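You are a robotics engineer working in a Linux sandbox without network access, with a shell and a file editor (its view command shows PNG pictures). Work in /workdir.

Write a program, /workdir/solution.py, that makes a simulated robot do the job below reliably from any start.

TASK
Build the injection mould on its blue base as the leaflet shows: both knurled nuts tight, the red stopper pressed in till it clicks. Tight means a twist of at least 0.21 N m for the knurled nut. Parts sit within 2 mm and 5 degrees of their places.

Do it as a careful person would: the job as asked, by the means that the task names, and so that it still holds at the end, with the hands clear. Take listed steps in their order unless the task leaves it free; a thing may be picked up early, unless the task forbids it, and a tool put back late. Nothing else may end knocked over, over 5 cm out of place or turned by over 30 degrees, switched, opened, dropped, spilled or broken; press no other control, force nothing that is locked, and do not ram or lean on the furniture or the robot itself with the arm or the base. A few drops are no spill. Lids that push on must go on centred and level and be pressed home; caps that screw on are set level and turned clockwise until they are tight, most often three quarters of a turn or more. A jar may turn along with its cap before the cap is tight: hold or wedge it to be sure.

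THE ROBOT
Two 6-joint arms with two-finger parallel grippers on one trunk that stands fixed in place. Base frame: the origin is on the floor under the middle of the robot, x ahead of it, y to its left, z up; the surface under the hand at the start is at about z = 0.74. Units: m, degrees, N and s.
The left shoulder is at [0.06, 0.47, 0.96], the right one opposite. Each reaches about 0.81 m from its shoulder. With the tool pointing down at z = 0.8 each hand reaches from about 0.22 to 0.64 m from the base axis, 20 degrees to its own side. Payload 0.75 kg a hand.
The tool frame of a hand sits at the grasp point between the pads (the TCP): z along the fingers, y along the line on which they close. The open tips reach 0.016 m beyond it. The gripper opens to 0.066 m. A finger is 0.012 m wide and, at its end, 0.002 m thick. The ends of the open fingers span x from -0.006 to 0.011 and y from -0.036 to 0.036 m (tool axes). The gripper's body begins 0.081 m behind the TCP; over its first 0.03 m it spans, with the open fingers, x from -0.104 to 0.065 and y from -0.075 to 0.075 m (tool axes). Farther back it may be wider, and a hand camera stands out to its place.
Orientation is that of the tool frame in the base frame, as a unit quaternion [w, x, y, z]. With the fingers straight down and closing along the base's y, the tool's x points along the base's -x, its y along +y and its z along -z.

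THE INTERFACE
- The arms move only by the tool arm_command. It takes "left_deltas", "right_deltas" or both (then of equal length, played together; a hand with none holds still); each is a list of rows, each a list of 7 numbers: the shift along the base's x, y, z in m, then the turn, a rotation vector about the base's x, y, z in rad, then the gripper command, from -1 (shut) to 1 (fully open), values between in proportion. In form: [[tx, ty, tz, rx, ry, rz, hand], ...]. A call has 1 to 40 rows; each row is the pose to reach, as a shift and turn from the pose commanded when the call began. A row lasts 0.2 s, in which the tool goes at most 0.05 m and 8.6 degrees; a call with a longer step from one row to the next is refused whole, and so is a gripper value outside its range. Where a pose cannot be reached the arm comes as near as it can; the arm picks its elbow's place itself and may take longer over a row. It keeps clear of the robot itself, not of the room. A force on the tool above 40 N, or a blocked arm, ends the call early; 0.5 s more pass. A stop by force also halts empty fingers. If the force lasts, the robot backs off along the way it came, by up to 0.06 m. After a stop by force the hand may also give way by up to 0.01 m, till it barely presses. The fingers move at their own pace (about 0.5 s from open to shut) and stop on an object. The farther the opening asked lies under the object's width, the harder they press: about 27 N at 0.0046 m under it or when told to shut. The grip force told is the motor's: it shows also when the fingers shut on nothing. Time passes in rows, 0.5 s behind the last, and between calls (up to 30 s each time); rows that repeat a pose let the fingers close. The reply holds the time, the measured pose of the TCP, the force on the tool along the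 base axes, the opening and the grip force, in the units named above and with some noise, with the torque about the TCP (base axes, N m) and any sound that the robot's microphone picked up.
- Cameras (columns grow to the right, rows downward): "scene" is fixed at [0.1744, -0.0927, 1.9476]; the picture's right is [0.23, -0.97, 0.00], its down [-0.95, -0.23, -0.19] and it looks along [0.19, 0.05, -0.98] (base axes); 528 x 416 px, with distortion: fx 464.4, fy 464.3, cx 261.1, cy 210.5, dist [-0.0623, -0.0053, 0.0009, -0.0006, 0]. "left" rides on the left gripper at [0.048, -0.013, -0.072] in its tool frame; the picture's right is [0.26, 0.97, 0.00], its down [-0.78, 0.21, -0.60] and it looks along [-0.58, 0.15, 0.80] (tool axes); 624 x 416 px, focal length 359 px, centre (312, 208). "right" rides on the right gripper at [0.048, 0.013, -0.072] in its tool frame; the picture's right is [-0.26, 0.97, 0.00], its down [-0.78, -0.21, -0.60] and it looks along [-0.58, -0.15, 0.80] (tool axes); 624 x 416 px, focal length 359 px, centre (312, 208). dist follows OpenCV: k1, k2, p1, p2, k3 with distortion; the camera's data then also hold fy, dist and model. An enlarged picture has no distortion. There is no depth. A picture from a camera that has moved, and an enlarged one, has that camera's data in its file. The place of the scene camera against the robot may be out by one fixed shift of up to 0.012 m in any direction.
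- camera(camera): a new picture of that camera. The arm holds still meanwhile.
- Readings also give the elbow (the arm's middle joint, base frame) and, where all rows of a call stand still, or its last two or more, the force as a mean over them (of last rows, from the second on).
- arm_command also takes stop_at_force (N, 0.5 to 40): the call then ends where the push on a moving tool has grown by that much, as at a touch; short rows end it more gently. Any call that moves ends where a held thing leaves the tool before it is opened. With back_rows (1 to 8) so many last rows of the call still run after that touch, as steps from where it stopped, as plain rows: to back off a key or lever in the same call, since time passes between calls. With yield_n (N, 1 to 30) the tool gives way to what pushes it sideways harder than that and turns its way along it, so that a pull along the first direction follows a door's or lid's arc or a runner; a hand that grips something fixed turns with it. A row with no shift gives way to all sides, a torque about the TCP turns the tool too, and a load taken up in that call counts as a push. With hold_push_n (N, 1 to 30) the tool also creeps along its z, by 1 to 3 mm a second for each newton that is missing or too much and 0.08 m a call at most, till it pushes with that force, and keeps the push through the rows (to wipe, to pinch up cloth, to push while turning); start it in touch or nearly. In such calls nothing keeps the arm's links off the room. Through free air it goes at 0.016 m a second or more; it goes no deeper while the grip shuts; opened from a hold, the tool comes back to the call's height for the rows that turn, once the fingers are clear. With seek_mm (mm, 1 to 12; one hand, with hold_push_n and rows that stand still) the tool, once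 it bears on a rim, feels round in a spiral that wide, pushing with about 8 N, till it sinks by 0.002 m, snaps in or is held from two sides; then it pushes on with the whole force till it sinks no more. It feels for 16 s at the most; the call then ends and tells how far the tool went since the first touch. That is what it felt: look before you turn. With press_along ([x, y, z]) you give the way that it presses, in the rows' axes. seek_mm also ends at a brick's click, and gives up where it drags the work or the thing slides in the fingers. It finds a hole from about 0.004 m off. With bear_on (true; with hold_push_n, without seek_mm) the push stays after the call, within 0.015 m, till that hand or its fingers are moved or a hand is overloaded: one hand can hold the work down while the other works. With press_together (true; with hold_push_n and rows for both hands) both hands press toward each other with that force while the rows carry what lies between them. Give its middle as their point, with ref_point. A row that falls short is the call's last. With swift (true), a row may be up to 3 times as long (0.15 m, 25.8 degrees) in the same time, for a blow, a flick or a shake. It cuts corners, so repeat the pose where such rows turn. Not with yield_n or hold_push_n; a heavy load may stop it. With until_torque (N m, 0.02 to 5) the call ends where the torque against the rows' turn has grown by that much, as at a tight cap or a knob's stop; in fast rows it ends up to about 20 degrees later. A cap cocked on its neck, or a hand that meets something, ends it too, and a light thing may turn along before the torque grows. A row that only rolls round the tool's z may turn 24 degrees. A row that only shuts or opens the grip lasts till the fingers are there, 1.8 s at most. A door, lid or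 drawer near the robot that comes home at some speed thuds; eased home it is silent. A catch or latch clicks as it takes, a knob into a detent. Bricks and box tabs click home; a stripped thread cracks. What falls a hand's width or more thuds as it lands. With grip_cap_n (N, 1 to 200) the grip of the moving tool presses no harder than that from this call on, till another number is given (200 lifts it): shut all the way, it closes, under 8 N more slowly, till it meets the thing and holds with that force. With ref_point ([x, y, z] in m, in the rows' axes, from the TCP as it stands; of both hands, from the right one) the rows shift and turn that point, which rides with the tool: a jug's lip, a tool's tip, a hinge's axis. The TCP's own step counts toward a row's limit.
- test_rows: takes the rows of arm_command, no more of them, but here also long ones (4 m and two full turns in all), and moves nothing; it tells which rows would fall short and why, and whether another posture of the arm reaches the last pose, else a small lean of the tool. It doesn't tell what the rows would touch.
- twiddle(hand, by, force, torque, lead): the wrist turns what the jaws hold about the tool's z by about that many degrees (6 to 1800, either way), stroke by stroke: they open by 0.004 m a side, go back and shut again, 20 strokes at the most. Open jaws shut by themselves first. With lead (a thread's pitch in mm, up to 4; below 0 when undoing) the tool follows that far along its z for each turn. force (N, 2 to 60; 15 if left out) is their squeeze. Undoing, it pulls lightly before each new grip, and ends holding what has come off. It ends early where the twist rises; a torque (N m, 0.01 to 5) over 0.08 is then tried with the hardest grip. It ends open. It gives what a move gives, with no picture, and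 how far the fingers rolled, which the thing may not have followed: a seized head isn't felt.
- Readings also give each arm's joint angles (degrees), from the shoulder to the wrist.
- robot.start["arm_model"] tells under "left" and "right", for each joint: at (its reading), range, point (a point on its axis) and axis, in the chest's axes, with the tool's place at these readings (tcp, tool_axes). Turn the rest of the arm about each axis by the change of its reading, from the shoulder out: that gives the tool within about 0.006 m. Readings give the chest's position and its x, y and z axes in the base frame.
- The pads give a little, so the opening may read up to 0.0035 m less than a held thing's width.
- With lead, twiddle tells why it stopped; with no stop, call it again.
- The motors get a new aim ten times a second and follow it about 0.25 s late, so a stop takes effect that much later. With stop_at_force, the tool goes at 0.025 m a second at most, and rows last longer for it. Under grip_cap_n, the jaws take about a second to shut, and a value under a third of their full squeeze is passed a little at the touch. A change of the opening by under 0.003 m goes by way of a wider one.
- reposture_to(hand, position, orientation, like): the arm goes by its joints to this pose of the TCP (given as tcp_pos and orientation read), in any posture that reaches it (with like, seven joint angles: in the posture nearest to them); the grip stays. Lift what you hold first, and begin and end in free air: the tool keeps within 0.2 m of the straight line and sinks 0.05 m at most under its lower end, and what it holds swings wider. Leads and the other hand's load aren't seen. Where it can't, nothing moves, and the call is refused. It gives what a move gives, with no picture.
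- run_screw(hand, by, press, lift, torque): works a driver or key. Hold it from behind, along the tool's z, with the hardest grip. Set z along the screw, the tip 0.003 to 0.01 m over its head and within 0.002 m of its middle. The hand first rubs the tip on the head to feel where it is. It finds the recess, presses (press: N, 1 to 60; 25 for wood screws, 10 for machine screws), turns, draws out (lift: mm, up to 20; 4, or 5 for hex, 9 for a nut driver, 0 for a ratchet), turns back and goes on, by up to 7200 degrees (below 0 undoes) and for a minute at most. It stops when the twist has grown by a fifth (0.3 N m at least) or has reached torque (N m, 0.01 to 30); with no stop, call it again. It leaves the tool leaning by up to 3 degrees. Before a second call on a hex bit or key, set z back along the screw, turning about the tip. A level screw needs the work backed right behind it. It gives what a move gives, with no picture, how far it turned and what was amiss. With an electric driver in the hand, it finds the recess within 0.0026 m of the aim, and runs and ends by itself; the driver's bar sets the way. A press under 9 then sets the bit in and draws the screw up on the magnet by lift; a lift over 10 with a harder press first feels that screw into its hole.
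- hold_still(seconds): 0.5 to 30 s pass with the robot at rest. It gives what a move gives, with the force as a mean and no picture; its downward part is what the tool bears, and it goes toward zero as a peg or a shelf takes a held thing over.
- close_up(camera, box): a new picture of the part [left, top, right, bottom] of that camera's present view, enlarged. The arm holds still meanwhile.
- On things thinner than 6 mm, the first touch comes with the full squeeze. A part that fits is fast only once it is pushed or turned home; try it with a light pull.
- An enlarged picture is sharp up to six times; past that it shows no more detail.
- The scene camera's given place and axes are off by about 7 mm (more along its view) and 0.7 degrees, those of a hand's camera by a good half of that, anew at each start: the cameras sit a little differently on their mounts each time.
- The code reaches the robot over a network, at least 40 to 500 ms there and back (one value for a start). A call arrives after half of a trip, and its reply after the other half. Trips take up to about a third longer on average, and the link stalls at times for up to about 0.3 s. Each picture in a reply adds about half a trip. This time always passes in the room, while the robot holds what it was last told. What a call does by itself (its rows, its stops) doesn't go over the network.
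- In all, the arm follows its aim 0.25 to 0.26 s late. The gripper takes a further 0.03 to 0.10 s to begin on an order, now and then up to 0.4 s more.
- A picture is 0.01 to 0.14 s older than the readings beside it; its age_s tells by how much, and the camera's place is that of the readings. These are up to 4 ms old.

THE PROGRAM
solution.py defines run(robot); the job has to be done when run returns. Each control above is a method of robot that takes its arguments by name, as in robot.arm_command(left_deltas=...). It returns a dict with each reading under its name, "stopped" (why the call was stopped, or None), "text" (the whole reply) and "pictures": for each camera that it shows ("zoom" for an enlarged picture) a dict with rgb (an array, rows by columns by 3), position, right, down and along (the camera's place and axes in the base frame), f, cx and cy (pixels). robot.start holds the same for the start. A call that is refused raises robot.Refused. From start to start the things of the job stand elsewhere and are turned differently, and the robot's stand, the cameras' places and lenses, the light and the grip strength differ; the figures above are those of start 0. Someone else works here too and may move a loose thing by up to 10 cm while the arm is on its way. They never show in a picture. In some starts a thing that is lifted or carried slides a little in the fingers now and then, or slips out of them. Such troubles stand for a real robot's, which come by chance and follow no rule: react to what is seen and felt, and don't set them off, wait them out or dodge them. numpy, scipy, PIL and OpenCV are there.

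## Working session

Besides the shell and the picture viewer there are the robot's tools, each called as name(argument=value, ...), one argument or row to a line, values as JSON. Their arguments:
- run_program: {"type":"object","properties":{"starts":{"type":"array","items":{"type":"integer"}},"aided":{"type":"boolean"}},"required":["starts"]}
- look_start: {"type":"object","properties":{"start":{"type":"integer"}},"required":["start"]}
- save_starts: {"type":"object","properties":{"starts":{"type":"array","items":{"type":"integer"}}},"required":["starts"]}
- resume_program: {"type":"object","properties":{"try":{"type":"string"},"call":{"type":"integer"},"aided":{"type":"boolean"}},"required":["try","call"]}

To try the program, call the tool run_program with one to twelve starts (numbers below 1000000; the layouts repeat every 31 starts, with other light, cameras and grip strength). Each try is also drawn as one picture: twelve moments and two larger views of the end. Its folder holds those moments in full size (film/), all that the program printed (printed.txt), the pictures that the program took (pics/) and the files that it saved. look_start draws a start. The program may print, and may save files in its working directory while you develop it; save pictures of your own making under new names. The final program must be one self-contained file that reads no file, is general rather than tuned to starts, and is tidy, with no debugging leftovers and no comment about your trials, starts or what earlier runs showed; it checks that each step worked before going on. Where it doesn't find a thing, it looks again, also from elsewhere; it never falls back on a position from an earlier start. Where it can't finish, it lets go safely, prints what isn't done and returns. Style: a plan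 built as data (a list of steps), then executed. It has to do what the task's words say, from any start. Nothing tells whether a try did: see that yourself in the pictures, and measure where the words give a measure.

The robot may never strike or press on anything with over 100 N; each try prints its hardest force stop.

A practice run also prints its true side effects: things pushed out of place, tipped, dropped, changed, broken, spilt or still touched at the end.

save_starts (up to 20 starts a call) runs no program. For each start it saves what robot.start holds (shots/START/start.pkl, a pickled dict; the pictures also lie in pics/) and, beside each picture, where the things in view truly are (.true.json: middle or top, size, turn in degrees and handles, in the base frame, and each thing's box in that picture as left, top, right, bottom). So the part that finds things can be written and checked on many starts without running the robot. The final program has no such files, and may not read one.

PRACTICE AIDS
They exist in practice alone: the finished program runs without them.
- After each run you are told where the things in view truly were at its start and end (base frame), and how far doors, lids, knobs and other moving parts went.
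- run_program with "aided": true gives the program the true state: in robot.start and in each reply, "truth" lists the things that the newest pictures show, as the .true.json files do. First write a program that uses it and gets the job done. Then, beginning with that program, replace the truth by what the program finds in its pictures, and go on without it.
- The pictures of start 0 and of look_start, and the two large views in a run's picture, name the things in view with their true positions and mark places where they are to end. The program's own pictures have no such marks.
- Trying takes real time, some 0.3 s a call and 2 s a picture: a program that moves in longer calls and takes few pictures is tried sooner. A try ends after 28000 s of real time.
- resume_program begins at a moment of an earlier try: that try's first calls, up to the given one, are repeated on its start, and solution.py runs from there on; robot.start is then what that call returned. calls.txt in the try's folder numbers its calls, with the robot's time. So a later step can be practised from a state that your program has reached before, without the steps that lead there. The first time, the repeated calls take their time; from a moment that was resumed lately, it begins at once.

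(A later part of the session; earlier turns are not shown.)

```bash
cd /workdir && cat src/a_geom.py src/b_shape.py src/c_view.py src/d_kin.py
```

```text
"""Builds the injection mould on its blue base with two arms, guided by their cameras."""
import functools
import itertools
from collections import namedtuple

import cv2
import numpy as np
from scipy.optimize import least_squares
from scipy.spatial import ConvexHull
from scipy.spatial.transform import Rotation

MM = 1e-3
DEG = np.pi / 180
X, Y, Z = np.eye(3)


# ---------------------------------------------------------------- rigid motions

def rot(vector):
    return cv2.Rodrigues(np.array(vector, float))[0]


def rotvec(matrix):
    sine = np.array([matrix[2, 1] - matrix[1, 2], matrix[0, 2] - matrix[2, 0], matrix[1, 0] - matrix[0, 1]]) / 2
    angle = np.arctan2(norm(sine), (matrix[0, 0] + matrix[1, 1] + matrix[2, 2] - 1) / 2)
    return unit(sine) * angle if angle < 3 else Rotation.from_matrix(matrix[:3, :3]).as_rotvec()


def pose(turn=None, place=(0, 0, 0)):
    frame = np.eye(4)
    if turn is not None:
        frame[:3, :3] = turn
    frame[:3, 3] = place
    return frame


def shift(place):
    return pose(None, place)


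def inv(frame):
    return pose(frame[:3, :3].T, -frame[:3, :3].T @ frame[:3, 3])


def carry(frame, points):
    return np.asarray(points, float) @ frame[:3, :3].T + frame[:3, 3]


def nudge(frame, step):
    """The frame shifted by step[:3] and turned about its own origin by step[3:]."""
    return pose(rot(step[3:]) @ frame[:3, :3], frame[:3, 3] + step[:3])


def gap(frame, other):
    """The step that nudges other onto frame."""
    return np.r_[frame[:3, 3] - other[:3, 3], rotvec(frame[:3, :3] @ other[:3, :3].T)]


def about(point, vector):
    turn = rot(vector)
    return pose(turn, point - turn @ point)


def norm(vector):
    return float(np.linalg.norm(vector))


def unit(vector):
    return np.asarray(vector, float) / max(norm(vector), 1e-12)


def skew(v):
    return np.array([[0, -v[2], v[1]], [v[2], 0, -v[0]], [-v[1], v[0], 0]])


def heading(vector):
    return float(np.arctan2(vector[1], vector[0]))


def towards(angle):
    return np.array([np.cos(angle), np.sin(angle), 0])


def wrap(angle, period=2 * np.pi):
    return (angle + period / 2) % period - period / 2


def angle_between(a, b):
    return float(np.arccos(np.clip(unit(a) @ unit(b), -1, 1)))


def swing(a, b):
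    """The shortest rotation vector that takes direction a to direction b."""
    return unit(np.cross(a, b)) * angle_between(a, b)


def stiffness(*spreads):
    """The information matrix of a pose known to so many mm along and degrees about x, y and z."""
    return np.diag(1 / (np.array(spreads) * np.repeat([MM, DEG], 3)) ** 2)


# ---------------------------------------------------------------- shapes

PLAIN, PRINTED, FINE, COARSE = range(4)  # a chamfer shows as two fine edges from nearby, as one coarse edge from afar


class Shape:
    """Edges and solids of a thing in its own frame; the builders take millimetres."""

    def __init__(self, hulls=(), rods=()):
        self.edges = np.zeros((0, 14))  # point, tangent, both face normals, length, style
        self.hulls = list(hulls)        # corners, face planes
        self.rods = list(rods)          # x, y, radius, bottom, top

    def _add(self, points, tangents, first, second, length, style=PLAIN):
        columns = [np.broadcast_to(c, points.shape) for c in (points, tangents, first, second)]
        extra = np.tile([length * MM, style], (len(points), 1))
        self.edges = np.vstack([self.edges, np.hstack([columns[0] * MM, *columns[1:], extra])])
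        return self

    def line(self, a, b, first=Z, second=Z, style=PLAIN):
        a, b = np.array(a, float), np.array(b, float)
        count = int(np.clip(norm(b - a) / (5 if style == PRINTED else 2.5), 4, 40))
        along = (np.arange(count)[:, None] + 1) / (count + 1)
        return self._add(a + along * (b - a), unit(b - a), first, second, norm(b - a) / count, style)

    def circle(self, x, y, radius, z, first=(0, 1), second=(0, 1), style=PLAIN):
        """The faces that meet at the circle have normals (outward, upward)."""
        count = int(np.clip(radius * (2 if style == PRINTED else 5), 16, 56))
        out = spokes(count)
        return self._add([x, y, z] + radius * out, np.cross(Z, out), first[0] * out + first[1] * Z,
                         second[0] * out + second[1] * Z, 2 * np.pi * radius / count, style)

    def hull(self, corners):
        corners = np.array(corners, float) * MM
        self.hulls.append((corners, np.unique(ConvexHull(corners).equations.round(7), axis=0)))
        return self

    def block(self, length, width, height, at=(0, 0, 0)):
        half = np.array([length, width, height]) / 2
        centre, axes = at + half * Z, np.eye(3)
        for k, i, j in ((0, 1, 2), (1, 2, 0), (2, 0, 1)):
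            for a, b in itertools.product((-1, 1), repeat=2):
                middle = centre + half * (a * axes[i] + b * axes[j])
                self.line(middle - half * axes[k], middle + half * axes[k], a * axes[i], b * axes[j])
        return self.hull(centre + half * list(itertools.product((-1, 1), repeat=3)))

    def holes(self, places, diameter, top=None, bottom=None, chamfer=0):
        for (x, y), (z, way) in itertools.product(places, ((top, 1), (bottom, -1))):
            rims = ((0, 1, FINE), (1, 0, FINE), (0.3, 0.5, COARSE)) if chamfer else ((0, 0, PLAIN),)
            for wider, deeper, style in rims if z is not None else ():
                self.circle(x, y, diameter / 2 + wider * chamfer, z - way * deeper * chamfer, (0, way), (0, way), style)
        return self

    def rod(self, diameter, bottom, top, chamfers=(0, 0), places=((0, 0),)):
        """An upright cylinder; an end whose chamfer is None shows no edge."""
        radius = diameter / 2
        for x, y in places:
            for z, way, chamfer in ((bottom, -1, chamfers[0]), (top, 1, chamfers[1])):
                if chamfer:
                    self.circle(x, y, radius, z - way * chamfer, (1, 0), (0.7, 0.7 * way), FINE)
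                    self.circle(x, y, radius - chamfer, z, (0, way), (0.7, 0.7 * way), FINE)
                if chamfer is not None:
                    self.circle(x, y, radius - 0.3 * chamfer, z - 0.4 * way * chamfer, (1, 0), (0, way), COARSE if chamfer else PLAIN)
            self.rods.append(np.array([x, y, radius, bottom + (chamfers[0] or 0), top - (chamfers[1] or 0)]) * MM)
        return self

    def print_on(self, at, frames, rings):
        for x, y, a, b in frames:
            for side in (-1, 1):
                self.line(np.add(at, (x - a / 2, y + side * b / 2, 0)), np.add(at, (x + a / 2, y + side * b / 2, 0)), style=PRINTED)
                self.line(np.add(at, (x + side * a / 2, y - b / 2, 0)), np.add(at, (x + side * a / 2, y + b / 2, 0)), style=PRINTED)
        for x, y, diameter in rings:
            self.circle(at[0] + x, at[1] + y, diameter / 2, at[2], style=PRINTED)
        return self

    def join(self, other, frame):
        """Adds another shape that stands upright at that pose."""
        turn, e = frame[:3, :3], other.edges
        turned = (e[:, 3:12].reshape(-1, 3) @ turn.T).reshape(-1, 9)
        self.edges = np.vstack([self.edges, np.c_[carry(frame, e[:, :3]), turned, e[:, 12:]]])
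        self.hulls += [(carry(frame, corners), planes @ inv(frame)) for corners, planes in other.hulls]
        self.rods += [np.r_[carry(frame, (x, y, 0))[:2], radius, np.add(ends, frame[2, 3])] for x, y, radius, *ends in other.rods]
        return self

    def blocks(self):
        return Shape(hulls=self.hulls)

    def pegs(self):
        return Shape(rods=self.rods)

    def solids(self):
        """The corner points of each solid."""
        return [corners for corners, _ in self.hulls] + [
            np.vstack([[x, y, z] + radius * spokes(16) for z in (bottom, top)]) for x, y, radius, bottom, top in self.rods]

    def skin(self):
        """Points along the edges and all over the cylinders."""
        rings = [[x, y, z] + radius * spokes(24) for x, y, radius, bottom, top in self.rods for z in np.arange(bottom, top, 4 * MM)]
        return np.vstack([self.edges[self.edges[:, 13] != COARSE, :3], *self.solids(), *rings])

    def hides(self, points, eye, grow=-0.25 * MM):
        """Which of the points the solids cover for an eye; all in this shape's frame."""
        ray = eye - points
        ray[np.abs(ray) < 1e-9] = 1e-9
        hidden = np.zeros(len(points), bool)
        for _, planes in self.hulls:
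            rate = planes[:, :3] @ ray.T
            cross = (grow - planes[:, 3:] - planes[:, :3] @ points.T) / rate
            hidden |= np.where(rate < 0, cross, 0).max(0, initial=0) < np.where(rate > 0, cross, 1).min(0, initial=1)
        if self.rods:
            x, y, radius, bottom, top = np.array(self.rods).T[:, :, None]
            x, y, flat = points[:, 0] - x, points[:, 1] - y, (ray[:, :2] ** 2).sum(1)
            middle = -(x * ray[:, 0] + y * ray[:, 1]) / flat
            square = middle ** 2 - (x ** 2 + y ** 2 - (radius + grow) ** 2) / flat
            half = np.sqrt(np.maximum(square, 0))
            a, b = (bottom - grow - points[:, 2]) / ray[:, 2], (top + grow - points[:, 2]) / ray[:, 2]
            enter = np.maximum(np.maximum(middle - half, np.minimum(a, b)), 0)
            hidden |= ((square > 0) & (enter < np.minimum(np.minimum(middle + half, np.maximum(a, b)), 1))).any(0)
        return hidden

    def outline(self, eye, nearby):
        """Rows of point, tangent, length and style for the edges that face an eye in this frame."""
        e = self.edges[self.edges[:, 13] != (COARSE if nearby else FINE)]
        sight = eye - e[:, :3]
        sight /= np.linalg.norm(sight, axis=1)[:, None]
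        facing = np.maximum((sight * e[:, 6:9]).sum(1), (sight * e[:, 9:12]).sum(1)) > 0.05
        rows = [e[facing][:, [0, 1, 2, 3, 4, 5, 12, 13]]]
        for x, y, radius, bottom, top in self.rods:
            off = eye[:2] - [x, y]
            if norm(off) > 1.3 * radius:
                count = int(np.clip((top - bottom) / (1.5 * MM), 3, 24))
                for side in (-1, 1):
                    way = heading(off) + side * np.arccos(radius / norm(off))
                    row = np.tile([x + radius * np.cos(way), y + radius * np.sin(way), 0, 0, 0, -side,
                                   (top - bottom) / count, 0], (count, 1))
                    row[:, 2] = bottom + (top - bottom) * (np.arange(count) + 0.5) / count
                    rows.append(row)
        return np.vstack(rows)


def spokes(count):
    angles = np.arange(count) * 2 * np.pi / count
    return np.c_[np.cos(angles), np.sin(angles), 0 * angles]


def pair(x, y=0):
    return sorted({(a * x, b * y) for a in (-1, 1) for b in (-1, 1)})


# ---------------------------------------------------------------- pictures and edge fitting

class View:
    """A picture, the pose of its camera, and the fingers that stand before the lens."""

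    def __init__(self, picture, frame, fingers=Shape(), mount=np.eye(4), backdrop=None):
        self.rgb = np.ascontiguousarray(picture["rgb"], np.uint8)
        self.focal = float(picture["f"])
        self.centre = np.array([picture["cx"], picture["cy"]]) - 0.5
        self.size = np.array(self.rgb.shape[1::-1])
        self.frame, self.fingers, self.mount, self.backdrop, self.masks = frame, fingers, mount, backdrop, {}
        self.tone = cv2.GaussianBlur(self.rgb.astype(np.float32) + 25, (0, 0), 0.7)
        self.free = 1 - cv2.dilate(self.silhouette(fingers, frame @ inv(mount)), np.ones((9, 9), np.uint8))

    @property
    def eye(self):
        return self.frame[:3, 3]

    def pixels(self, points):
        local = carry(inv(self.frame), points)
        return self.centre + self.focal * local[..., :2] / np.maximum(local[..., 2:], 1e-4)

    def rays(self, pixels):
        flat = (np.asarray(pixels, float) - self.centre) / self.focal
        return np.concatenate([flat, np.ones(flat.shape[:-1] + (1,))], -1) @ self.frame[:3, :3].T

    def on_level(self, pixels, z):
        rays = self.rays(pixels)
        return self.eye + rays * (z - self.eye[2]) / np.minimum(rays[..., 2:], -1e-3)

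    def holds(self, pixels, border=3):
        return np.all((pixels >= border) & (pixels < self.size - 1 - border), -1)

    def silhouette(self, shape, frame):
        mask = np.zeros(self.rgb.shape[:2], np.uint8)
        for corners in shape.solids():
            corners = carry(frame, corners)
            depths = (corners - self.eye) @ self.frame[:3, 2] - 0.012
            front, back = depths > 0, depths <= 0
            if front.any():
                share = (depths[front, None] / (depths[front, None] - depths[back]))[..., None]
                cuts = corners[front, None] * (1 - share) + corners[back] * share
                fill(mask, self.pixels(np.vstack([corners[front], cuts.reshape(-1, 3)])), 1)
        return mask

    def sample(self, image, pixels):
        pixels = pixels.astype(np.float32)
        return cv2.remap(image, pixels[..., 0], pixels[..., 1], cv2.INTER_LINEAR, borderMode=cv2.BORDER_REPLICATE)


def fill(image, points, value):
    """Paints the convex hull of the points."""
    points = np.round(np.clip(points, -2e4, 2e4) * 8).astype(np.int32)
    return cv2.fillConvexPoly(image, cv2.convexHull(points), value, shift=3)


def camera_frame(picture):
    axes = np.array([picture["right"], picture["down"], picture["along"]], float).T
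    return pose(Rotation.from_matrix(axes).as_matrix(), picture["position"])


class Trace:
    """The edges of a shape at some pose as a view should show them, and what it shows across each."""

    def __init__(self, view, shape, frame, screens=()):
        eye = carry(inv(frame), view.eye)
        rows = shape.outline(eye, view.focal * MM > 2.8 * norm(eye))
        rows = rows[view.holds(view.pixels(carry(frame, rows[:, :3])))]
        for other, place in ((view.fingers, view.frame @ inv(view.mount)), *screens):
            rows = rows[~other.hides(carry(inv(place) @ frame, rows[:, :3]), carry(inv(place), view.eye), 0.8 * MM)]
        rows = rows[~shape.hides(rows[:, :3], eye)]
        points = carry(frame, rows[:, :3])
        self.view, self.local, self.printed = view, rows[:, :3], rows[:, 7] == PRINTED
        self.pixels = view.pixels(points)
        run = (view.pixels(carry(frame, rows[:, :3] + 1e-4 * rows[:, 3:6])) - self.pixels) / 1e-4
        speed = np.maximum(np.linalg.norm(run, axis=1), 1e-6)
        self.along = run / speed[:, None]
        self.across = self.along[:, ::-1] * [-1, 1]
        self.weight = np.minimum(speed * rows[:, 6] / 5, 1)

    def strengths(self, reach):
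        """The edge at each whole pixel from -reach to reach across the outline: as it is, and against the brightness."""
        steps = np.arange(-reach - 3, reach + 4)[None, :, None]
        grid = self.pixels[:, None] + steps * self.across[:, None]
        before, tone, after = (self.view.sample(self.view.tone, grid + k * self.along[:, None]) for k in (-1.3, 0, 1.3))
        tone = (before + tone + after) / 3
        step, slant, red = tone[:, 4:-2] - tone[:, 2:-4], (after - before)[:, 3:-3], tone[..., 0]
        step, slant = np.einsum("ijk,ijk->ij", step, step), np.einsum("ijk,ijk->ij", slant, slant)
        ridge = np.maximum(red[:, 3:-3] - (red[:, 6:] + red[:, :-6]) / 2, 0) ** 2
        plain = np.where(self.printed[:, None], ridge, step)
        return np.sqrt(plain), np.sqrt(np.maximum(plain - 1.5 * slant, 0)) * 3 / (tone[:, 3:-3] @ np.ones(3, np.float32))

    def search(self, reach):
        """Keeps the places and merits of the edges that lie within reach across the outline."""
        plain, relative = self.strengths(reach + 1)
        left, middle, right, relative = plain[:, :-2], plain[:, 1:-1], plain[:, 2:], relative[:, 1:-1]
        peak = (middle >= left) & (middle > right) & (relative > 0.045)
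        self.offsets = np.arange(-reach, reach + 1) + (right - left) / np.maximum(4 * middle - 2 * left - 2 * right, 1e-6) * peak
        nearby = cv2.dilate(relative, np.ones((1, 9), np.uint8))
        self.merits = peak * relative ** 2 / (relative ** 2 + 0.09 ** 2 + (0.3 * nearby) ** 2)

    def misses(self, frame, width):
        """For each point the way in pixels to its likeliest edge, and how far that is to be trusted."""
        moved = ((self.view.pixels(carry(frame, self.local)) - self.pixels) * self.across).sum(1)
        ways = self.offsets - moved[:, None]
        trust = self.merits / (1 + (ways / width) ** 2) ** 2
        best = np.arange(len(ways)), trust.argmax(1)
        return ways[best], trust[best]

    def slopes(self, frame):
        """Pixels across the outline for each component of a nudge of the shape."""
        view = self.view
        points = carry(frame, self.local)
        local = carry(inv(view.frame), points)
        push = np.c_[self.across, -(self.across * local[:, :2]).sum(1) / local[:, 2]] * view.focal / local[:, 2:]
        push = push @ view.frame[:3, :3].T
        return np.c_[push, np.cross(points - frame[:3, 3], push)]


Fit = namedtuple("Fit", "frame score support information")


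def fit(shape, start, views, prior, expected=None, screens=(), reaches=(10, 5, 3)):
    """Pulls a shape onto the edges in the views, tied to the expected pose with the prior information."""
    expected = start if expected is None else expected
    frame, result = start, Fit(start, 0.0, 0.0, np.zeros((6, 6)))
    for reach in reaches:
        traces = [t for t in (Trace(v, shape, frame, screens) for v in views) if len(t.pixels) > 5]
        if not traces:
            return Fit(frame, 0.0, 0.0, np.zeros((6, 6)))
        for trace in traces:
            trace.search(reach)
        for width in reach * np.array([1.0, 0.7, 0.5, 0.4]):
            information, pull = np.zeros((6, 6)), np.zeros(6)
            for trace in traces:
                ways, trust = trace.misses(frame, width)
                slopes = trace.slopes(frame)
                weighted = slopes.T * trust * trace.weight / (0.8 * width) ** 2
                information += weighted @ slopes
                pull += weighted @ ways
            frame = nudge(frame, np.linalg.solve(information + prior, pull - prior @ gap(frame, expected)))
        support = sum((t.misses(frame, 2.0)[1] * t.weight).sum() for t in traces)
        result = Fit(frame, support / (sum(t.weight.sum() for t in traces) + 2), support, information)
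    return result


def slides(shape, frame, view, reach, screens=(), count=1):
    """The shifts square to the line of sight, within reach pixels, that lay most of the outline on edges."""
    trace = Trace(view, shape, frame, screens)
    if len(trace.pixels) < 6:
        return [np.zeros(3)]
    stride = max(1, int(reach / 14))
    span = int(reach * 1.42) + 2
    strength = trace.strengths(span)[1]
    merit = (strength ** 2 / (strength ** 2 + 0.15 ** 2)).astype(np.float32)
    merit = cv2.blur(cv2.dilate(merit, np.ones((1, 2 * stride + 1), np.uint8)), (2 * stride + 1, 1))
    steps = np.arange(-int(reach), int(reach) + 1, stride)
    moves = np.stack(np.meshgrid(steps, steps), -1).reshape(-1, 2)
    index = np.round(trace.across @ moves.T).astype(int) + span
    scores = trace.weight @ np.take_along_axis(merit, index, 1)
    depth = np.mean(carry(inv(view.frame) @ frame, trace.local)[:, 2])
    found = []
    for _ in range(count):
        move = moves[scores.argmax()]
        found.append(view.frame[:3, :2] @ move * depth / view.focal)
        scores[np.linalg.norm(moves - move, axis=1) < 4 * stride + 2] = -1
    return found


def locate(shape, guess, view, prior, spread, screens=(), count=2):
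    """The best fit of a shape that lies within about spread (m) of the guess."""
    reach = min(90, spread * view.focal / norm(guess[:3, 3] - view.eye))
    fits = [fit(shape, shift(way) @ guess, [view], prior, guess, screens, (14, 8, 4, 3))
            for way in slides(shape, guess, view, reach, screens, count)]
    return max(fits, key=lambda f: f.score)


# ---------------------------------------------------------------- the arm's geometry

DOWN = np.diag([-1.0, 1.0, -1.0])
TIP = np.array([2.5, 0, 16]) * MM  # the point between the fingertips in the tool's frame

# Cross sections of a finger from its tip backward: z, least and greatest x, inner and outer y (mm, tool axes).
FINGER = np.array([(16, -2.6, 7.5, 0, 2.1), (-30, -22, 17.5, 4, 22), (-40, -27, 26, 5, 26), (-54, -29, 26, 6, 29)])


def finger_section(row, width, side):
    z, back, front, inner, outer = row
    return np.array([(x, side * (width / 2 / MM + y), z) for x, y in ((back, inner), (front, inner), (front, outer), (back, outer))])


def finger_solids(width):
    shape = Shape()
    for side, k in itertools.product((-1, 1), (slice(0, 2), slice(1, 4))):
        shape.hull(np.vstack([finger_section(row, width, side) for row in FINGER[k]]))
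    return shape


def finger_edges(width):
    shape = Shape()
    for side in (-1, 1):
        tip = np.array([2.5, side * width / 2 / MM, 16])
        near, far = tip + [4.93, side * 2.05, 0], tip - 4.93 * X
        shape.line(near, near + [10.65, side * 20.7, -50], X, -X).line(far, far + [-17.05, side * 4.65, -50], X, -X)
        shape.line(tip + 4.93 * X, far, X, -X)
    return shape


def hand_turn(yaw, lean=0.0):
    """Fingers down, the camera behind them as seen along yaw; a positive lean swings the tips forward."""
    return rot(Z * yaw) @ rot(-Y * lean) @ DOWN


class Linkage:
    """An arm with a waist, a shoulder, an elbow and a ball wrist, and how far it truly lies off its readings."""

    SPREADS = np.r_[[4 * DEG] * 6, [0.5 * DEG] * 3]  # joint offsets; give of shoulder, elbow and wrist per N m

    def __init__(self, model, chest):
        points, axes, at = np.array(model["point"]) + chest, np.array(model["axis"]), np.array(model["at"]) * DEG
        self.side = np.sign(axes[0, 2])
        self.shoulder = points[1]
        self.upper, self.fore = norm(points[3] - points[1]), norm(points[5] - points[3])
        self.hand = norm(np.array(model["tcp"]) + chest - points[5])
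        self.crook = np.arctan2((points[3] - points[1]) @ towards(self.side * at[0]), points[3, 2] - points[1, 2]) - at[1]
        self.limits = np.delete(np.array(model["range"]), 2, 0) * DEG
        self.errors = np.zeros(9)

    def chain(self, q):
        """The tool's pose, and a point on and the direction of each joint's axis."""
        waist = rot(Z * q[0])
        elbow = self.shoulder + self.upper * waist @ [np.sin(q[1] + self.crook), 0, np.cos(q[1] + self.crook)]
        fore = waist @ rot(Y * (q[1] + q[2])) @ rot(Z * q[3])
        wrist = elbow + self.fore * fore[:, 2]
        tool = fore @ rot(Y * q[4]) @ rot(Z * q[5])
        return (pose(tool, wrist + self.hand * tool[:, 2]),
                np.array([self.shoulder, self.shoulder, elbow, wrist, wrist, wrist]),
                np.array([Z, waist[:, 1], waist[:, 1], fore[:, 2], fore[:, 1], tool[:, 2]]))

    def tool(self, q):
        return self.chain(q)[0]

    def jacobian(self, q, point=None):
        tool, points, axes = self.chain(q)
        return np.vstack([np.cross(axes, (tool[:3, 3] if point is None else point) - points).T, axes.T])

    def slack(self, tools):
        """How much farther the arm could stretch at these poses."""
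        return self.upper + self.fore - np.linalg.norm(tools[..., :3, 3] - self.hand * tools[..., :3, 2] - self.shoulder, axis=-1)

    def angles(self, tools):
        """The joint angles, elbow up and wrist bent forward, for one pose or an array of them, or for as near as the arm reaches."""
        x, y, z = np.moveaxis(tools[..., :3, 3] - self.hand * tools[..., :3, 2] - self.shoulder, -1, 0)
        bend = np.arccos(np.clip((x * x + y * y + z * z - self.upper ** 2 - self.fore ** 2) / (2 * self.upper * self.fore), -1, 0.965))
        lift = np.arctan2(np.hypot(x, y), z) - np.arctan2(self.fore * np.sin(bend), self.upper + self.fore * np.cos(bend))
        waist = np.arctan2(y, x)
        c, s, cp, sp = (f(a)[..., None] for a in (waist, lift + bend) for f in (np.cos, np.sin))
        out, left, up = c * tools[..., 0, :3] + s * tools[..., 1, :3], c * tools[..., 1, :3] - s * tools[..., 0, :3], tools[..., 2, :3]
        under, ahead = cp * out - sp * up, sp * out + cp * up
        return np.stack([waist, lift - self.crook, bend + self.crook, np.arctan2(left[..., 2], under[..., 2]),
                         np.arccos(np.clip(ahead[..., 2], -1, 1)), np.arctan2(ahead[..., 1], -ahead[..., 0])], -1)

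    def torques(self, q, load=0.0):
        """What the weight of the links and of a load (kg) puts on each joint."""
        tool, points, axes = self.chain(q)
        masses = ((0.8, (points[1] + points[2]) / 2, 2), (0.75, (points[2] + points[3]) / 2, 3),
                  (0.8, carry(tool, [-0.02, 0, -0.115]), 6), (load, tool[:3, 3], 6))
        levers = np.c_[axes[:, 1], -axes[:, 0]]
        return 9.8 * sum(mass * ((centre - points)[:, :2] * levers).sum(1) * (np.arange(6) < joints) for mass, centre, joints in masses)

    def bent(self, q, load=0.0):
        """How far each joint truly is from its reading."""
        return self.errors[:6] + self.errors[[6, 6, 7, 8, 8, 8]] * self.torques(q, load)

    def read(self, reply, hand):
        """The joint angles that agree best with both the joint and the pose readings."""
        q = np.delete(reply[hand + "_joint angles"], 2) * DEG * [self.side, 1, 1, self.side, 1, self.side]
        tool = pose(Rotation.from_quat(np.roll(reply[hand + "_orientation"], -1)).as_matrix(), reply[hand + "_tcp_pos"])
        weighted = self.jacobian(q).T @ stiffness(0.08, 0.08, 0.08, 0.05, 0.05, 0.05)
        return q + np.linalg.solve(weighted @ self.jacobian(q) + np.eye(6) / (0.03 * DEG) ** 2, weighted @ gap(tool, self.tool(q)))
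```

```bash
cd /workdir && cat src/e_bench.py src/e_parts.py src/f_calib.py src/g_find.py
```

```text
# ---------------------------------------------------------------- the bench

TABLE = 0.74
TRAY = np.array([329, 289.3, 8])
TRAY_OFFSET = 275
PIN_SOCKETS = ((-24.3, 370), (-24.3, 310))

# Both trays, with their print and their holders, in a frame on the table midway between them.
TRAYS = (
    Shape().block(*TRAY, (0, TRAY_OFFSET, 0))
    .print_on((0.7, TRAY_OFFSET, 8),
              [(-100, 70, 56, 92), (-100, -65, 56, 92), (110, -50, 62, 148), (3, -40, 62, 32), (3, -105, 62, 32)],
              [(-25, 95, 28), (-25, 35, 28), (35, 95, 20), (35, 35, 20), (85, 100, 28), (138, 100, 28)])
    .rod(22.4, 8, 21, places=PIN_SOCKETS).rod(6, 8, 19, places=[(35.7, 370), (35.7, 310)]),
    Shape().block(*TRAY, (0, -TRAY_OFFSET, 0))
    .print_on((0.7, -TRAY_OFFSET, 8), [(-95, 50, 62, 148), (110, 50, 62, 148)],
              [(5, 100, 24), (5, 40, 24), (5, -25, 30), (35, -95, 50), (115, -95, 22), (-45, -95, 34), (-110, -95, 34)])
    .rod(10, 8, 17, places=[(5.7, -175), (5.7, -235)]).rod(19, 8, 19.5, places=[(5.7, -300)])
    .rod(15, 8, 20, places=[(115.7, -370)]),
)


def leaflet_shape():
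    up, face = rot(Y * 28 * DEG) @ Z * 297, -rot(Y * 28 * DEG) @ X
    left, right = np.array([0, 210, 3]), np.array([0, -210, 3])
    shape = Shape().line(left, right, face, face).line(left, left + up, face, face).line(right, right + up, face, face)
    for shares in zip(np.arange(6) / 6, np.arange(1, 7) / 6):
        shape.hull([(corner + share * up) * [1, 1, raised] for corner in (left, right) for share in shares for raised in (0, 1)])
    return shape


LEAFLET = leaflet_shape()


def off_trays(points):
    """How far points in the bench's frame lie outside the trays' outlines; below zero on a tray."""
    beyond = np.abs(np.stack([points[..., 0], np.abs(points[..., 1]) - TRAY_OFFSET * MM], -1)) - TRAY[:2] / 2 * MM
    return np.linalg.norm(np.maximum(beyond, 0), axis=-1) + np.minimum(beyond.max(-1), 0)


def on_table(points, margin=0.0):
    """Whether points in the bench's frame lie at least that far in from the table's edges."""
    x, y = points[..., 0], points[..., 1]
    return (x > margin - 0.209) & (y > margin - 0.495) & (y - x < 0.697 - 1.42 * margin) & (x < 0.45 - margin)


# ---------------------------------------------------------------- the parts

class Kind:
    """A kind of part. Its frame lies in its middle, with x along the mould and z up; a fingertip fits into its hooks."""

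    def __init__(self, name, paint, shape, reversible=False, hooks=()):
        self.name, self.paint, self.reversible, self.hooks, self.round = name, paint, reversible, hooks, not shape.hulls
        heights = shape.edges[:, 2]
        self.shape = Shape().join(shape, shift(-Z * (heights.min() + heights.max()) / 2))
        self.points = self.shape.skin()
        self.size = np.ptp(self.points, axis=0)
        self.plate, self.mass = self.size[0] > 0.08, 2600 * self.size.prod()
        self.spins = np.array([pose(rot(Z * angle * DEG)) for angle in range(0, 360, 15 if self.round else 180)])
        self.flips = np.array([np.eye(4), pose(rot(np.pi * X))][:1 + reversible])

    def like(self, frame, other):
        """Of the poses in which the part looks as it does at frame, the one nearest to the other pose."""
        frames = (frame @ self.flips[:, None] @ self.spins).reshape(-1, 4, 4)
        frame = frames[(frames[:, :3, :3] * other[:3, :3]).sum((1, 2)).argmax()]
        return pose(rot(swing(other[:3, 2], frame[:3, 2])) @ other[:3, :3], frame[:3, 3]) if self.round else frame

    def resting(self, turn, place):
        """The pose with that turn in which the part's lowest point is level with the place."""
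        return pose(turn, place - Z * (self.points @ turn[2]).min())


def tube(outer, inner, height, chamfer, inner_chamfer):
    return Shape().rod(outer, 0, height, (chamfer, chamfer)).holes(MIDDLE, inner, height, 0, inner_chamfer)


MIDDLE = pair(0)
PILLAR = 12 * MM
BASE = Kind("mould base", "blue", Shape().block(178.6, 99.3, 15.8, (0, 0, 1.8)).rod(12, 18, 105, (None, None), pair(58))
            .rod(7.95, 109, 126, (None, 1.1), pair(58)).rod(6, 18, 60, (None, 1), pair(34))
            .rod(6, 18, 27, (None, 1), pair(58, 19)).hull([(x, y, z) for x, y in pair(87, 47) for z in (0, 2)]))
SPACER = Kind("spacer block", "black", Shape().block(26, 55.9, 42.8).holes(MIDDLE, 13.4, 42.8, 0).holes(pair(0, 19), 7.3, 42.8, 0), True)
EJECTOR = Kind("ejector plate", "red", Shape().block(86, 49.9, 10).holes(pair(34), 7.3, 10, 0).holes(pair(17), 13.4, 10))
PIN = Kind("ejector pin", "steel", Shape().rod(11.8, 0, 4, (0.6, 0)).rod(6, 4, 63, (None, 1)))
RETAINER = Kind("retainer plate", "yellow", Shape().block(86, 50, 9).holes(pair(34) + pair(17), 6.9, 9, 0), True)
SPRING = Kind("return spring", "green", Shape().rod(13.55, 0.8, 22.2).holes(MIDDLE, 8.5, 22.2, 0.8), True)
CORE = Kind("core plate", "steel", Shape().block(142, 56, 16).holes(pair(58), 12.6, 16, 0).holes(pair(17), 22.6, 16)
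            .holes(pair(17), 7, None, 0), hooks=(-17, 17))
INSERT = Kind("core insert", "orange", tube(22.05, 7.1, 18, 1.2, 1), True)
CAVITY = Kind("cavity plate", "steel", Shape().block(142, 56, 20).holes(pair(58), 18.6, 20, 0).holes(MIDDLE, 10.7, 20)
              .holes(pair(17), 23, None, 0), hooks=(-58, 58))
BUSH = Kind("guide bush", "yellow", tube(17.55, 13.3, 31, 0.9, 0), True)
TOP = Kind("top plate", "blue", Shape().block(142, 56, 12).holes(pair(58), 19, 12, 0).holes(MIDDLE, 11, 12, 0), True, (-58, 58))
NUT = Kind("knurled nut", "steel", tube(27.8, 8.6, 14, 1, 0.6), True)
SPRUE = Kind("sprue bush", "steel", Shape().rod(9.6, 0, 19, (1, None)).rod(24, 19, 32, (0, 1)).holes(MIDDLE, 5.4, 32, None, 1))
RING = Kind("locating ring", "black", tube(44, 24.8, 10, 1, 1), True)
STOPPER = Kind("dust stopper", "red", Shape().rod(5, 0, 7.2, (0.8, None)).rod(15.6, 7.2, 20, (0.9, 0.9)))
KINDS = (BASE, CORE, CAVITY, TOP, EJECTOR, RETAINER, SPACER, RING, INSERT, BUSH, STOPPER, SPRING, NUT, SPRUE, PIN)


# ---------------------------------------------------------------- calibration

Shot = namedtuple("Shot", "picture q width")


class Sight:
    """Where an arm's tool and camera truly are at given joint readings."""

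    def __init__(self, start, hand):
        self.linkage = Linkage(start["arm_model"][hand], start["chest position"])
        self.mount = inv(self.linkage.tool(self.linkage.read(start, hand))) @ camera_frame(start["pictures"][hand])
        self.backdrop = None  # the table's colour in this camera, and the trays

    def tool(self, q, load=0.0):
        return self.linkage.tool(q + self.linkage.bent(q, load))

    def readings_for(self, tool, load=0.0):
        true = self.linkage.angles(tool)
        return true - self.linkage.bent(true - self.linkage.errors[:6], load)

    def view(self, shot, load=0.0):
        return View(shot.picture, self.tool(shot.q, load) @ self.mount, finger_solids(shot.width), self.mount, self.backdrop)

    def find_fingers(self, shots):
        """Places the camera on the hand by the outline of the open fingers."""
        edges, prior = finger_edges(shots[0].width), stiffness(6, 6, 6, 0.35, 0.35, 0.35)
        brightest = np.max([shot.picture["rgb"] for shot in shots], 0)
        backdrop = View(dict(shots[0].picture, rgb=np.clip(brightest, 70, 130)), self.mount)
        guesses = [shift(depth * MM * self.mount[:3, 2]) for depth in range(-16, 17, 4)]
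        rough = max((locate(edges, guess, backdrop, prior, 0.015) for guess in guesses), key=lambda f: f.score)
        found = fit(edges, rough.frame, [View(shot.picture, self.mount) for shot in shots], prior, np.eye(4), reaches=(5, 3, 3))
        self.mount = inv(found.frame) @ self.mount
        return found.score > 0.6


def tray_and_table_rays(view, count=120):
    """Rays in the camera's frame through some pixels of tray green, and through some of plain light grey."""
    tone = np.log(cv2.blur(view.tone, (7, 7)))
    green = tone[..., 1] - (tone[..., 0] + tone[..., 2]) / 2
    tray = (tone[..., 1] - tone[..., 0] > 0.18) & (tone[..., 1] - tone[..., 2] > 0.04)
    plain = (np.abs(green) < 0.07) & (tone[..., 1] > np.log(115)) & (cv2.morphologyEx(tone[..., 1], cv2.MORPH_GRADIENT, np.ones((25, 25))) < 0.1)
    found = [np.argwhere(mask & (view.free > 0))[:, ::-1] for mask in (tray, plain)]
    return [view.rays(pixels[::max(199, len(pixels) // count)]) @ view.frame[:3, :3] for pixels in found]


Bench = namedtuple("Bench", "frame trays pins")


def calibrate(sights, shots):
    """Finds the bench, and the errors of both arms, from their pictures of the trays. Gives None if it cannot."""
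    if not all([sight.find_fingers(own) for sight, own in zip(sights, shots)]):
        return None
    taken = [(sight, shot) for sight, own in zip(sights, shots) for shot in own]
    mounts = [sight.mount for sight in sights]
    spreads = np.r_[0.2, 0.2, 2 * DEG, 2 * MM, 2 * MM, 0.2 * DEG, np.tile(np.r_[Linkage.SPREADS, [0.4 * MM] * 3, [0.2 * DEG] * 3], 2)]

    def adopt(values):
        """Takes the values on; gives the poses of the bench and both trays, and of each picture's camera."""
        values = values * spreads
        for sight, mount, own in zip(sights, mounts, values[6:].reshape(2, -1)):
            sight.linkage.errors, sight.mount = own[:9], pose(rot(own[12:]), own[9:12]) @ mount
        return ([pose(rot(Z * yaw), (0.5 + x, y, TABLE)) for x, y, yaw in values[:3] + np.outer((0, 1, -1), values[3:6])],
                [sight.tool(shot.q) @ sight.mount for sight, shot in taken])

    def colour_misfit(values):
        frames, cameras = adopt(values)
        misfit = [values]
        for camera, rays in zip(inv(frames[0]) @ cameras, samples):
            for way, own in zip((1, -1), rays):
                own = own @ camera[:3, :3].T
                off = way * off_trays(camera[:3, 3] + own * (TRAY[2] * MM - camera[2, 3]) / np.minimum(own[:, 2:], -0.1))
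                misfit.append(np.sqrt(np.log1p((np.maximum(off, 0) / scale) ** 2)))
        return np.concatenate(misfit)

    def edge_misfit(values):
        frames, cameras = adopt(values)
        misfit = [values]
        for picture, tray, seen, weights in sightings:
            off = weights @ gap(inv(cameras[picture]) @ frames[1 + tray] @ seen, np.eye(4))
            misfit.append(off / (1 + off @ off / 30) ** 0.4)
        return np.concatenate(misfit)

    samples = [tray_and_table_rays(sight.view(shot)) for sight, shot in taken]
    values = np.zeros(len(spreads))
    for scale in (0.05, 0.012, 0.004):
        values = least_squares(colour_misfit, values, max_nfev=12).x
    for reaches in ((16, 10, 6, 4, 3), (8, 5, 3)):
        frames = adopt(values)[0]
        sightings = [(picture, tray, *seen) for picture, (sight, shot) in enumerate(taken) for tray in (0, 1)
                     if (seen := camera_by(TRAYS[tray], frames[1 + tray], sight.view(shot), reaches))]
        values = least_squares(edge_misfit, values, max_nfev=15).x
    misfit = np.linalg.norm(edge_misfit(values)[len(values):].reshape(-1, 6), axis=1)
    note("calibration", (values * spreads)[:6] / np.tile([MM, MM, DEG], 2), *[s.linkage.errors / DEG for s in sights], misfit.round(0))
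    agreeing = [taken[sighting[0]][0] for sighting, off in zip(sightings, misfit) if off < 4]
    if min(agreeing.count(sight) for sight in sights) < 5:
        return None
    bench, left, right = adopt(values)[0]
    trays = Shape().join(TRAYS[0], left).join(TRAYS[1], right)
    for sight, own in zip(sights, shots):
        sight.backdrop = table_colour([sight.view(shot) for shot in own], bench), trays
    return Bench(bench, trays, carry(left, np.c_[PIN_SOCKETS, [TRAY[2]] * 2] * MM))


def camera_by(shape, frame, view, reaches):
    """The camera's pose against a shape as the picture shows it, and weights for a misfit in its own axes."""
    found = fit(shape, frame, [view], stiffness(8, 8, 8, 2, 2, 2), reaches=reaches)
    if found.score < 0.45 or found.support < 30:
        return None
    turn = view.frame[:3, :3]
    change = np.block([[turn, skew(view.eye - found.frame[:3, 3]) @ turn], [np.zeros((3, 3)), turn]])
    spread = np.linalg.inv(change.T @ found.information @ change + 1e-3 * np.eye(6)) + np.linalg.inv(stiffness(0.4, 0.4, 0.4, 0.08, 0.08, 0.08))
    return inv(found.frame) @ view.frame, np.linalg.cholesky(np.linalg.inv(spread)).T


def anchored(view, bench):
    """The view, its camera set right by what it shows of the trays."""
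    around = shift(view.eye)
    found = fit(Shape().join(bench.trays, inv(around)), around, [view], stiffness(1, 1, 1, 0.2, 0.2, 0.2), reaches=(8, 4, 3))
    if found.score > 0.45 and found.support > 30:
        view.frame = around @ inv(found.frame) @ view.frame
    return view


def table_colour(views, bench):
    samples = []
    for view in views:
        pixels = np.argwhere(view.free[::8, ::8] > 0)[:, ::-1] * 8
        points = carry(inv(bench), view.on_level(pixels, TABLE))
        bare = pixels[on_table(points, 0.01) & (off_trays(points) > 0.01) & (points[:, 0] < 0.21)]
        samples.append(view.tone[bare[:, 1], bare[:, 0]])
    return np.median(np.vstack(samples), 0)


def find_leaflet(views, bench):
    guesses = [bench @ shift((0.23, y, 0)) for y in np.arange(-0.11, 0.09, 0.02)]
    return max((fit(LEAFLET, guess, views, stiffness(15, 15, 0.5, 0.1, 0.5, 3), reaches=(16, 8, 4)) for guess in guesses),
               key=lambda f: f.score).frame


# ---------------------------------------------------------------- finding parts

# Log ratios of red to green and of green to blue, against the table's.
HUES = {"blue": (-0.3, -0.47), "red": (0.81, 0.08), "orange": (0.47, 0.34), "yellow": (0.17, 0.58), "green": (-0.57, 0.39)}


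class Relief:
    """The height of the highest thing over each square of a grid on the table."""

    STEP, CORNER, CELLS = 1.5 * MM, np.array([0.0, -0.8]), (700, 1100)

    def __init__(self, things):
        self.heights = np.full(self.CELLS, TABLE, np.float32)
        solids = [carry(frame, corners) for shape, frame in things for corners in shape.solids()]
        for corners in sorted(solids, key=lambda c: c[:, 2].max()):
            fill(self.heights, ((corners[:, :2] - self.CORNER) / self.STEP)[:, ::-1], float(corners[:, 2].max()))
        self.grown = {0: self.heights}

    def under(self, points, margin=0):
        """The greatest height within margin (mm) of each point."""
        if margin not in self.grown:
            self.grown[margin] = cv2.dilate(self.heights, disc(2 * round(margin * MM / self.STEP) + 1))
        cells = np.clip(((points[..., :2] - self.CORNER) / self.STEP + 0.5).astype(int), 0, np.subtract(self.CELLS, 1))
        return self.grown[margin][cells[..., 0], cells[..., 1]]

    def clearance(self, frames, points, margin):
        """How far the points, carried by each of the frames, could sink before they touch."""
        points = points @ np.swapaxes(frames[..., :3, :3], -1, -2) + frames[..., None, :3, 3]
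        return (points[..., 2] - self.under(points, margin)).min(-1)


def disc(across):
    return cv2.getStructuringElement(cv2.MORPH_ELLIPSE, (int(across) // 2 * 2 + 1,) * 2)


def painted(view, paint):
    """Which pixels have that paint."""
    if paint not in view.masks:
        table, trays = view.backdrop
        red, green, blue = cv2.split(np.log((cv2.blur(view.tone, (3, 3)) - 15) / (table - 15)).astype(np.float32))
        a, b, light = red - green, green - blue, (red + green + blue) / 3
        scale = view.focal * MM / (view.eye[2] - TABLE + 0.03)
        if paint in HUES:
            x, y = np.divide(HUES[paint], norm(HUES[paint]) ** 2)
            mask = (a * x + b * y > 0.45) & (np.abs(b * x - a * y) < 0.3 * (a * x + b * y)) & ((paint != "green") | (b > 0.235))
        elif paint == "black":
            mask = (light < -0.45) & (np.abs(b) < 0.14) & (a < 0.12) & (a > np.where(light < -1.1, -0.36, -0.12))
        else:
            sharp = (cv2.morphologyEx(light, cv2.MORPH_GRADIENT, disc(3)) > 0.07).astype(np.uint8)
            apart = cv2.morphologyEx(sharp, cv2.MORPH_CLOSE, disc(9 * scale)) | view.silhouette(trays, np.eye(4))
            mask = (np.abs(a + 0.02) < 0.13) & (np.abs(b + 0.03) < 0.1) & (light > -1.0) & ((apart > 0) | (cv2.blur(b, (5, 5)) < -0.028))
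        view.masks[paint] = cv2.morphologyEx(mask.astype(np.uint8), cv2.MORPH_OPEN, disc(max(3, (6 if paint == "steel" else 2) * scale)))
    return view.masks[paint]


class Search:
    """Looks through some views for parts, other than the things that are known already."""

    def __init__(self, views, bench, floors, known, decoys=()):
        self.views, self.screens, self.decoys = views, [], decoys
        self.open = [view.free.copy() for view in views]
        local = np.stack(np.mgrid[-0.23:0.34:0.002, -0.52:0.68:0.002, 0:1], -1)[:, :, 0]
        self.allowed = on_table(local, -0.003)
        self.floor = carry(bench, local)
        self.floor[..., 2] = Relief(floors).under(self.floor)
        self.floors = floors
        for shape, frame in known:
            self.explain(shape, frame)

    def explain(self, shape, frame):
        self.screens.append((shape, frame))
        for view, mask in zip(self.views, self.open):
            mask[cv2.dilate(view.silhouette(shape, frame), np.ones((5, 5), np.uint8)) > 0] = 0

    def candidates(self, kind, height, count):
        """The places where the views agree most on a patch of the part's paint."""
        points = self.floor + Z * height
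        votes, seen = np.zeros((2, *points.shape[:2]), np.float32)
        for view, mask in zip(self.views, self.open):
            pixels = view.pixels(points)
            valid = view.holds(pixels) * view.sample(mask, pixels)
            votes += valid * view.sample(painted(view, kind.paint), pixels)
            seen += valid
        share, spread = self.allowed * votes / (seen + 0.5), kind.size[:2].min() / 0.002 * 0.35
        merit = cv2.GaussianBlur(share, (0, 0), spread) - 0.7 * cv2.GaussianBlur(share, (0, 0), 3 * spread)
        for _ in range(count):
            best = np.unravel_index(merit.argmax(), merit.shape)
            if merit[best] < 0.06:
                return
            place = self.floor[best]
            for _ in range(3):
                near = np.linalg.norm((self.floor - place)[..., :2], axis=2) < 0.6 * kind.size.max()
                place = np.average(self.floor[near], 0, share[near] ** 2 + 1e-6)
                merit[near] = 0
            yield place

    def best_at(self, kind, place):
        """The merit and pose of the likeliest way in which the part lies about that place."""
        views = clearest(self.views, self.open, place + 0.01 * Z, kind.size.max() / 2)
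        screens = nearby(self.screens, place, kind.size.max() / 2 + 0.07)
        if not views:
            return 0.0, None
        merit, frame = likeliest_pose(kind, place, views, Relief(self.floors + screens), screens + nearby(self.floors[1:], place, 0.1))
        return merit * 0.6 ** sum(norm(frame[:3, 3] - decoy) < 0.015 for decoy in self.decoys), frame

    def find(self, kinds):
        """A pose for as many of the kinds as can be made out, with the kind and the merit of each."""
        found, wanted = [], sorted(kinds, key=KINDS.index)
        while wanted:
            rivals = [kind for kind in wanted if kind.paint == wanted[0].paint and kind.size.max() > 0.8 * wanted[0].size.max()]
            wanted = [kind for kind in wanted if kind not in rivals]
            options = []
            heights = (0.014, 0.03) if SPRUE in rivals else (min(0.7 * rivals[0].size[2], 0.018),)
            for place in interleaved([self.candidates(rivals[0], height, len(rivals) + 4) for height in heights]):
                options += [(*self.best_at(kind, place), kind) for kind in dict.fromkeys(rivals)]
                if len(distinct(options, rivals, SURE)) == len(rivals):
                    break
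            for merit, frame, kind in distinct(options, rivals, LIKELY):
                found.append((kind, frame, merit))
                self.explain(kind.shape, frame)
        return found


SURE, LIKELY = 0.55, 0.32


def nearby(things, place, radius):
    return [(shape, frame) for shape, frame in things
            if ((carry(frame, np.vstack(shape.solids())) - place) @ spokes(16).T).min(0).max() < radius]


def interleaved(sources):
    """The places from each source in turn, leaving out those that came up before."""
    given = []
    for place in itertools.chain(*itertools.zip_longest(*sources)):
        if place is not None and all(norm(place - other) > 0.005 for other in given):
            given.append(place)
            yield place


def distinct(options, kinds, least):
    """The best options, one for each of the kinds and no two at one place."""
    chosen, kinds = [], list(kinds)
    for merit, frame, kind in sorted(options, key=lambda option: -option[0]):
        if merit > least and kind in kinds and all(norm(frame[:3, 3] - other[:3, 3]) > 0.9 * kind.size[:2].min() for _, other, _ in chosen):
            chosen.append((merit, frame, kind))
            kinds.remove(kind)
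    return chosen


def clearest(views, masks, place, radius, count=4):
    """The views that show most of what lies around a place, and show it largest."""
    def worth(k):
        pixels = views[k].pixels(place + radius * np.vstack([spokes(8), 0.4 * spokes(8)]))[None]
        shown = np.mean(views[k].holds(pixels) * views[k].sample(masks[k], pixels))
        return (shown - 0.3) * (views[k].focal / norm(views[k].eye - place)) ** 0.5
    return [views[k] for k in sorted(range(len(views)), key=worth, reverse=True)[:count] if worth(k) > 0]


def overlap(kind, frame, views):
    """How well the part's silhouettes and the patches of its paint cover each other."""
    both = either = 0
    for view in views:
        inside = view.silhouette(kind.shape, frame)
        rim = 2 * int(0.005 * view.focal / norm(view.eye - frame[:3, 3])) + 1
        paint = painted(view, kind.paint) & cv2.dilate(inside, np.ones((rim, rim), np.uint8))
        both += cv2.countNonZero(inside & paint & view.free)
        either += cv2.countNonZero((inside | paint) & view.free)
    return both / max(either, 1)


def poised(kind, frame, relief):
    """Whether a part at that pose rests on what lies under it, without sinking into it."""
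    points = carry(frame, kind.points)
    inner = carry(frame, kind.points * (1 - 0.005 / kind.size))
    touching = points[points[:, 2] < relief.under(points, 2) + 0.0025] - frame[:3, 3]
    sunk = np.mean(inner[:, 2] < relief.under(inner) - 0.001)
    return len(touching) > 0 and sunk < 0.02 and (touching @ spokes(12).T).max(0).min() > -0.002


def merit_of(kind, found, views, relief):
    covered = min(1, overlap(kind, found.frame, views) / (0.8 if kind.paint in HUES else 0.5))
    return found.score * (0.3 + 0.7 * covered) * (1 if poised(kind, found.frame, relief) else 0.82)


def lies(kind):
    """The turns in which a part may rest on a level face, in groups, upright first."""
    yaws = [rot(Z * angle * DEG) for angle in range(0, 180, 20 if kind.plate else 30)]
    upright = [np.eye(3)] if kind.round else yaws
    yield upright
    if not kind.plate:
        tips = [Y * 90] + ([] if kind.reversible else [-Y * 90]) + ([] if kind.round else [X * 90])
        yield [yaw @ rot(tip * DEG) for tip in tips for yaw in yaws]
        if not kind.reversible:
            yield [turn @ rot(np.pi * X) for turn in upright]


def likeliest_pose(kind, place, views, relief, screens):
    scale = np.mean([view.focal / norm(view.eye - place) for view in views])
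    wide = int(np.clip(0.2 * kind.size.max() * scale, 8, 30))

    def settled(guesses, prior):
        rough = sorted((fit(kind.shape, guess, views[:3], prior, None, screens, (wide, wide * 2 // 3)) for guess in guesses), key=lambda f: -f.score)
        fine = [fit(kind.shape, f.frame, views, prior, None, screens, (wide * 2 // 3, 5, 3)) for f in rough[:2 + len(rough) // 6]]
        return max(((merit_of(kind, f, views, relief), f.frame) for f in fine), key=lambda option: option[0])

    levels = np.unique(relief.under(place + np.vstack([0 * X, spokes(12)]) * (kind.size.max() / 2 + 0.004)))
    options = []
    for rank, turns in enumerate(lies(kind)):
        if all(merit < 0.7 for merit, _ in options):
            merit, frame = settled([kind.resting(turn, np.r_[place[:2], level]) for turn in turns
                                    for level in ([relief.under(place)] if kind.plate else levels)], stiffness(30, 30, 0.7, 1, 1, 40))
            options.append((merit - 0.03 * rank, frame))
    if max(merit for merit, _ in options) > 0.15 and (len(levels) > 1 or all(merit < 0.6 for merit, _ in options)):
        guesses = [frame for _, frame in options[:1 if kind.plate else 2]]
        if not kind.plate:
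            guesses += [kind.resting(rot(way * (35 if kind.round else 25) * DEG) @ frame[:3, :3], np.r_[place[:2], levels[0]])
                        for frame in guesses[:1 if kind.round else 2] for way in spokes(8)]
        merit, frame = settled(guesses, stiffness(30, 30, 5, 25, 25, 40))
        options.append((merit - 0.03, frame))
    return max(options, key=lambda option: option[0])
```

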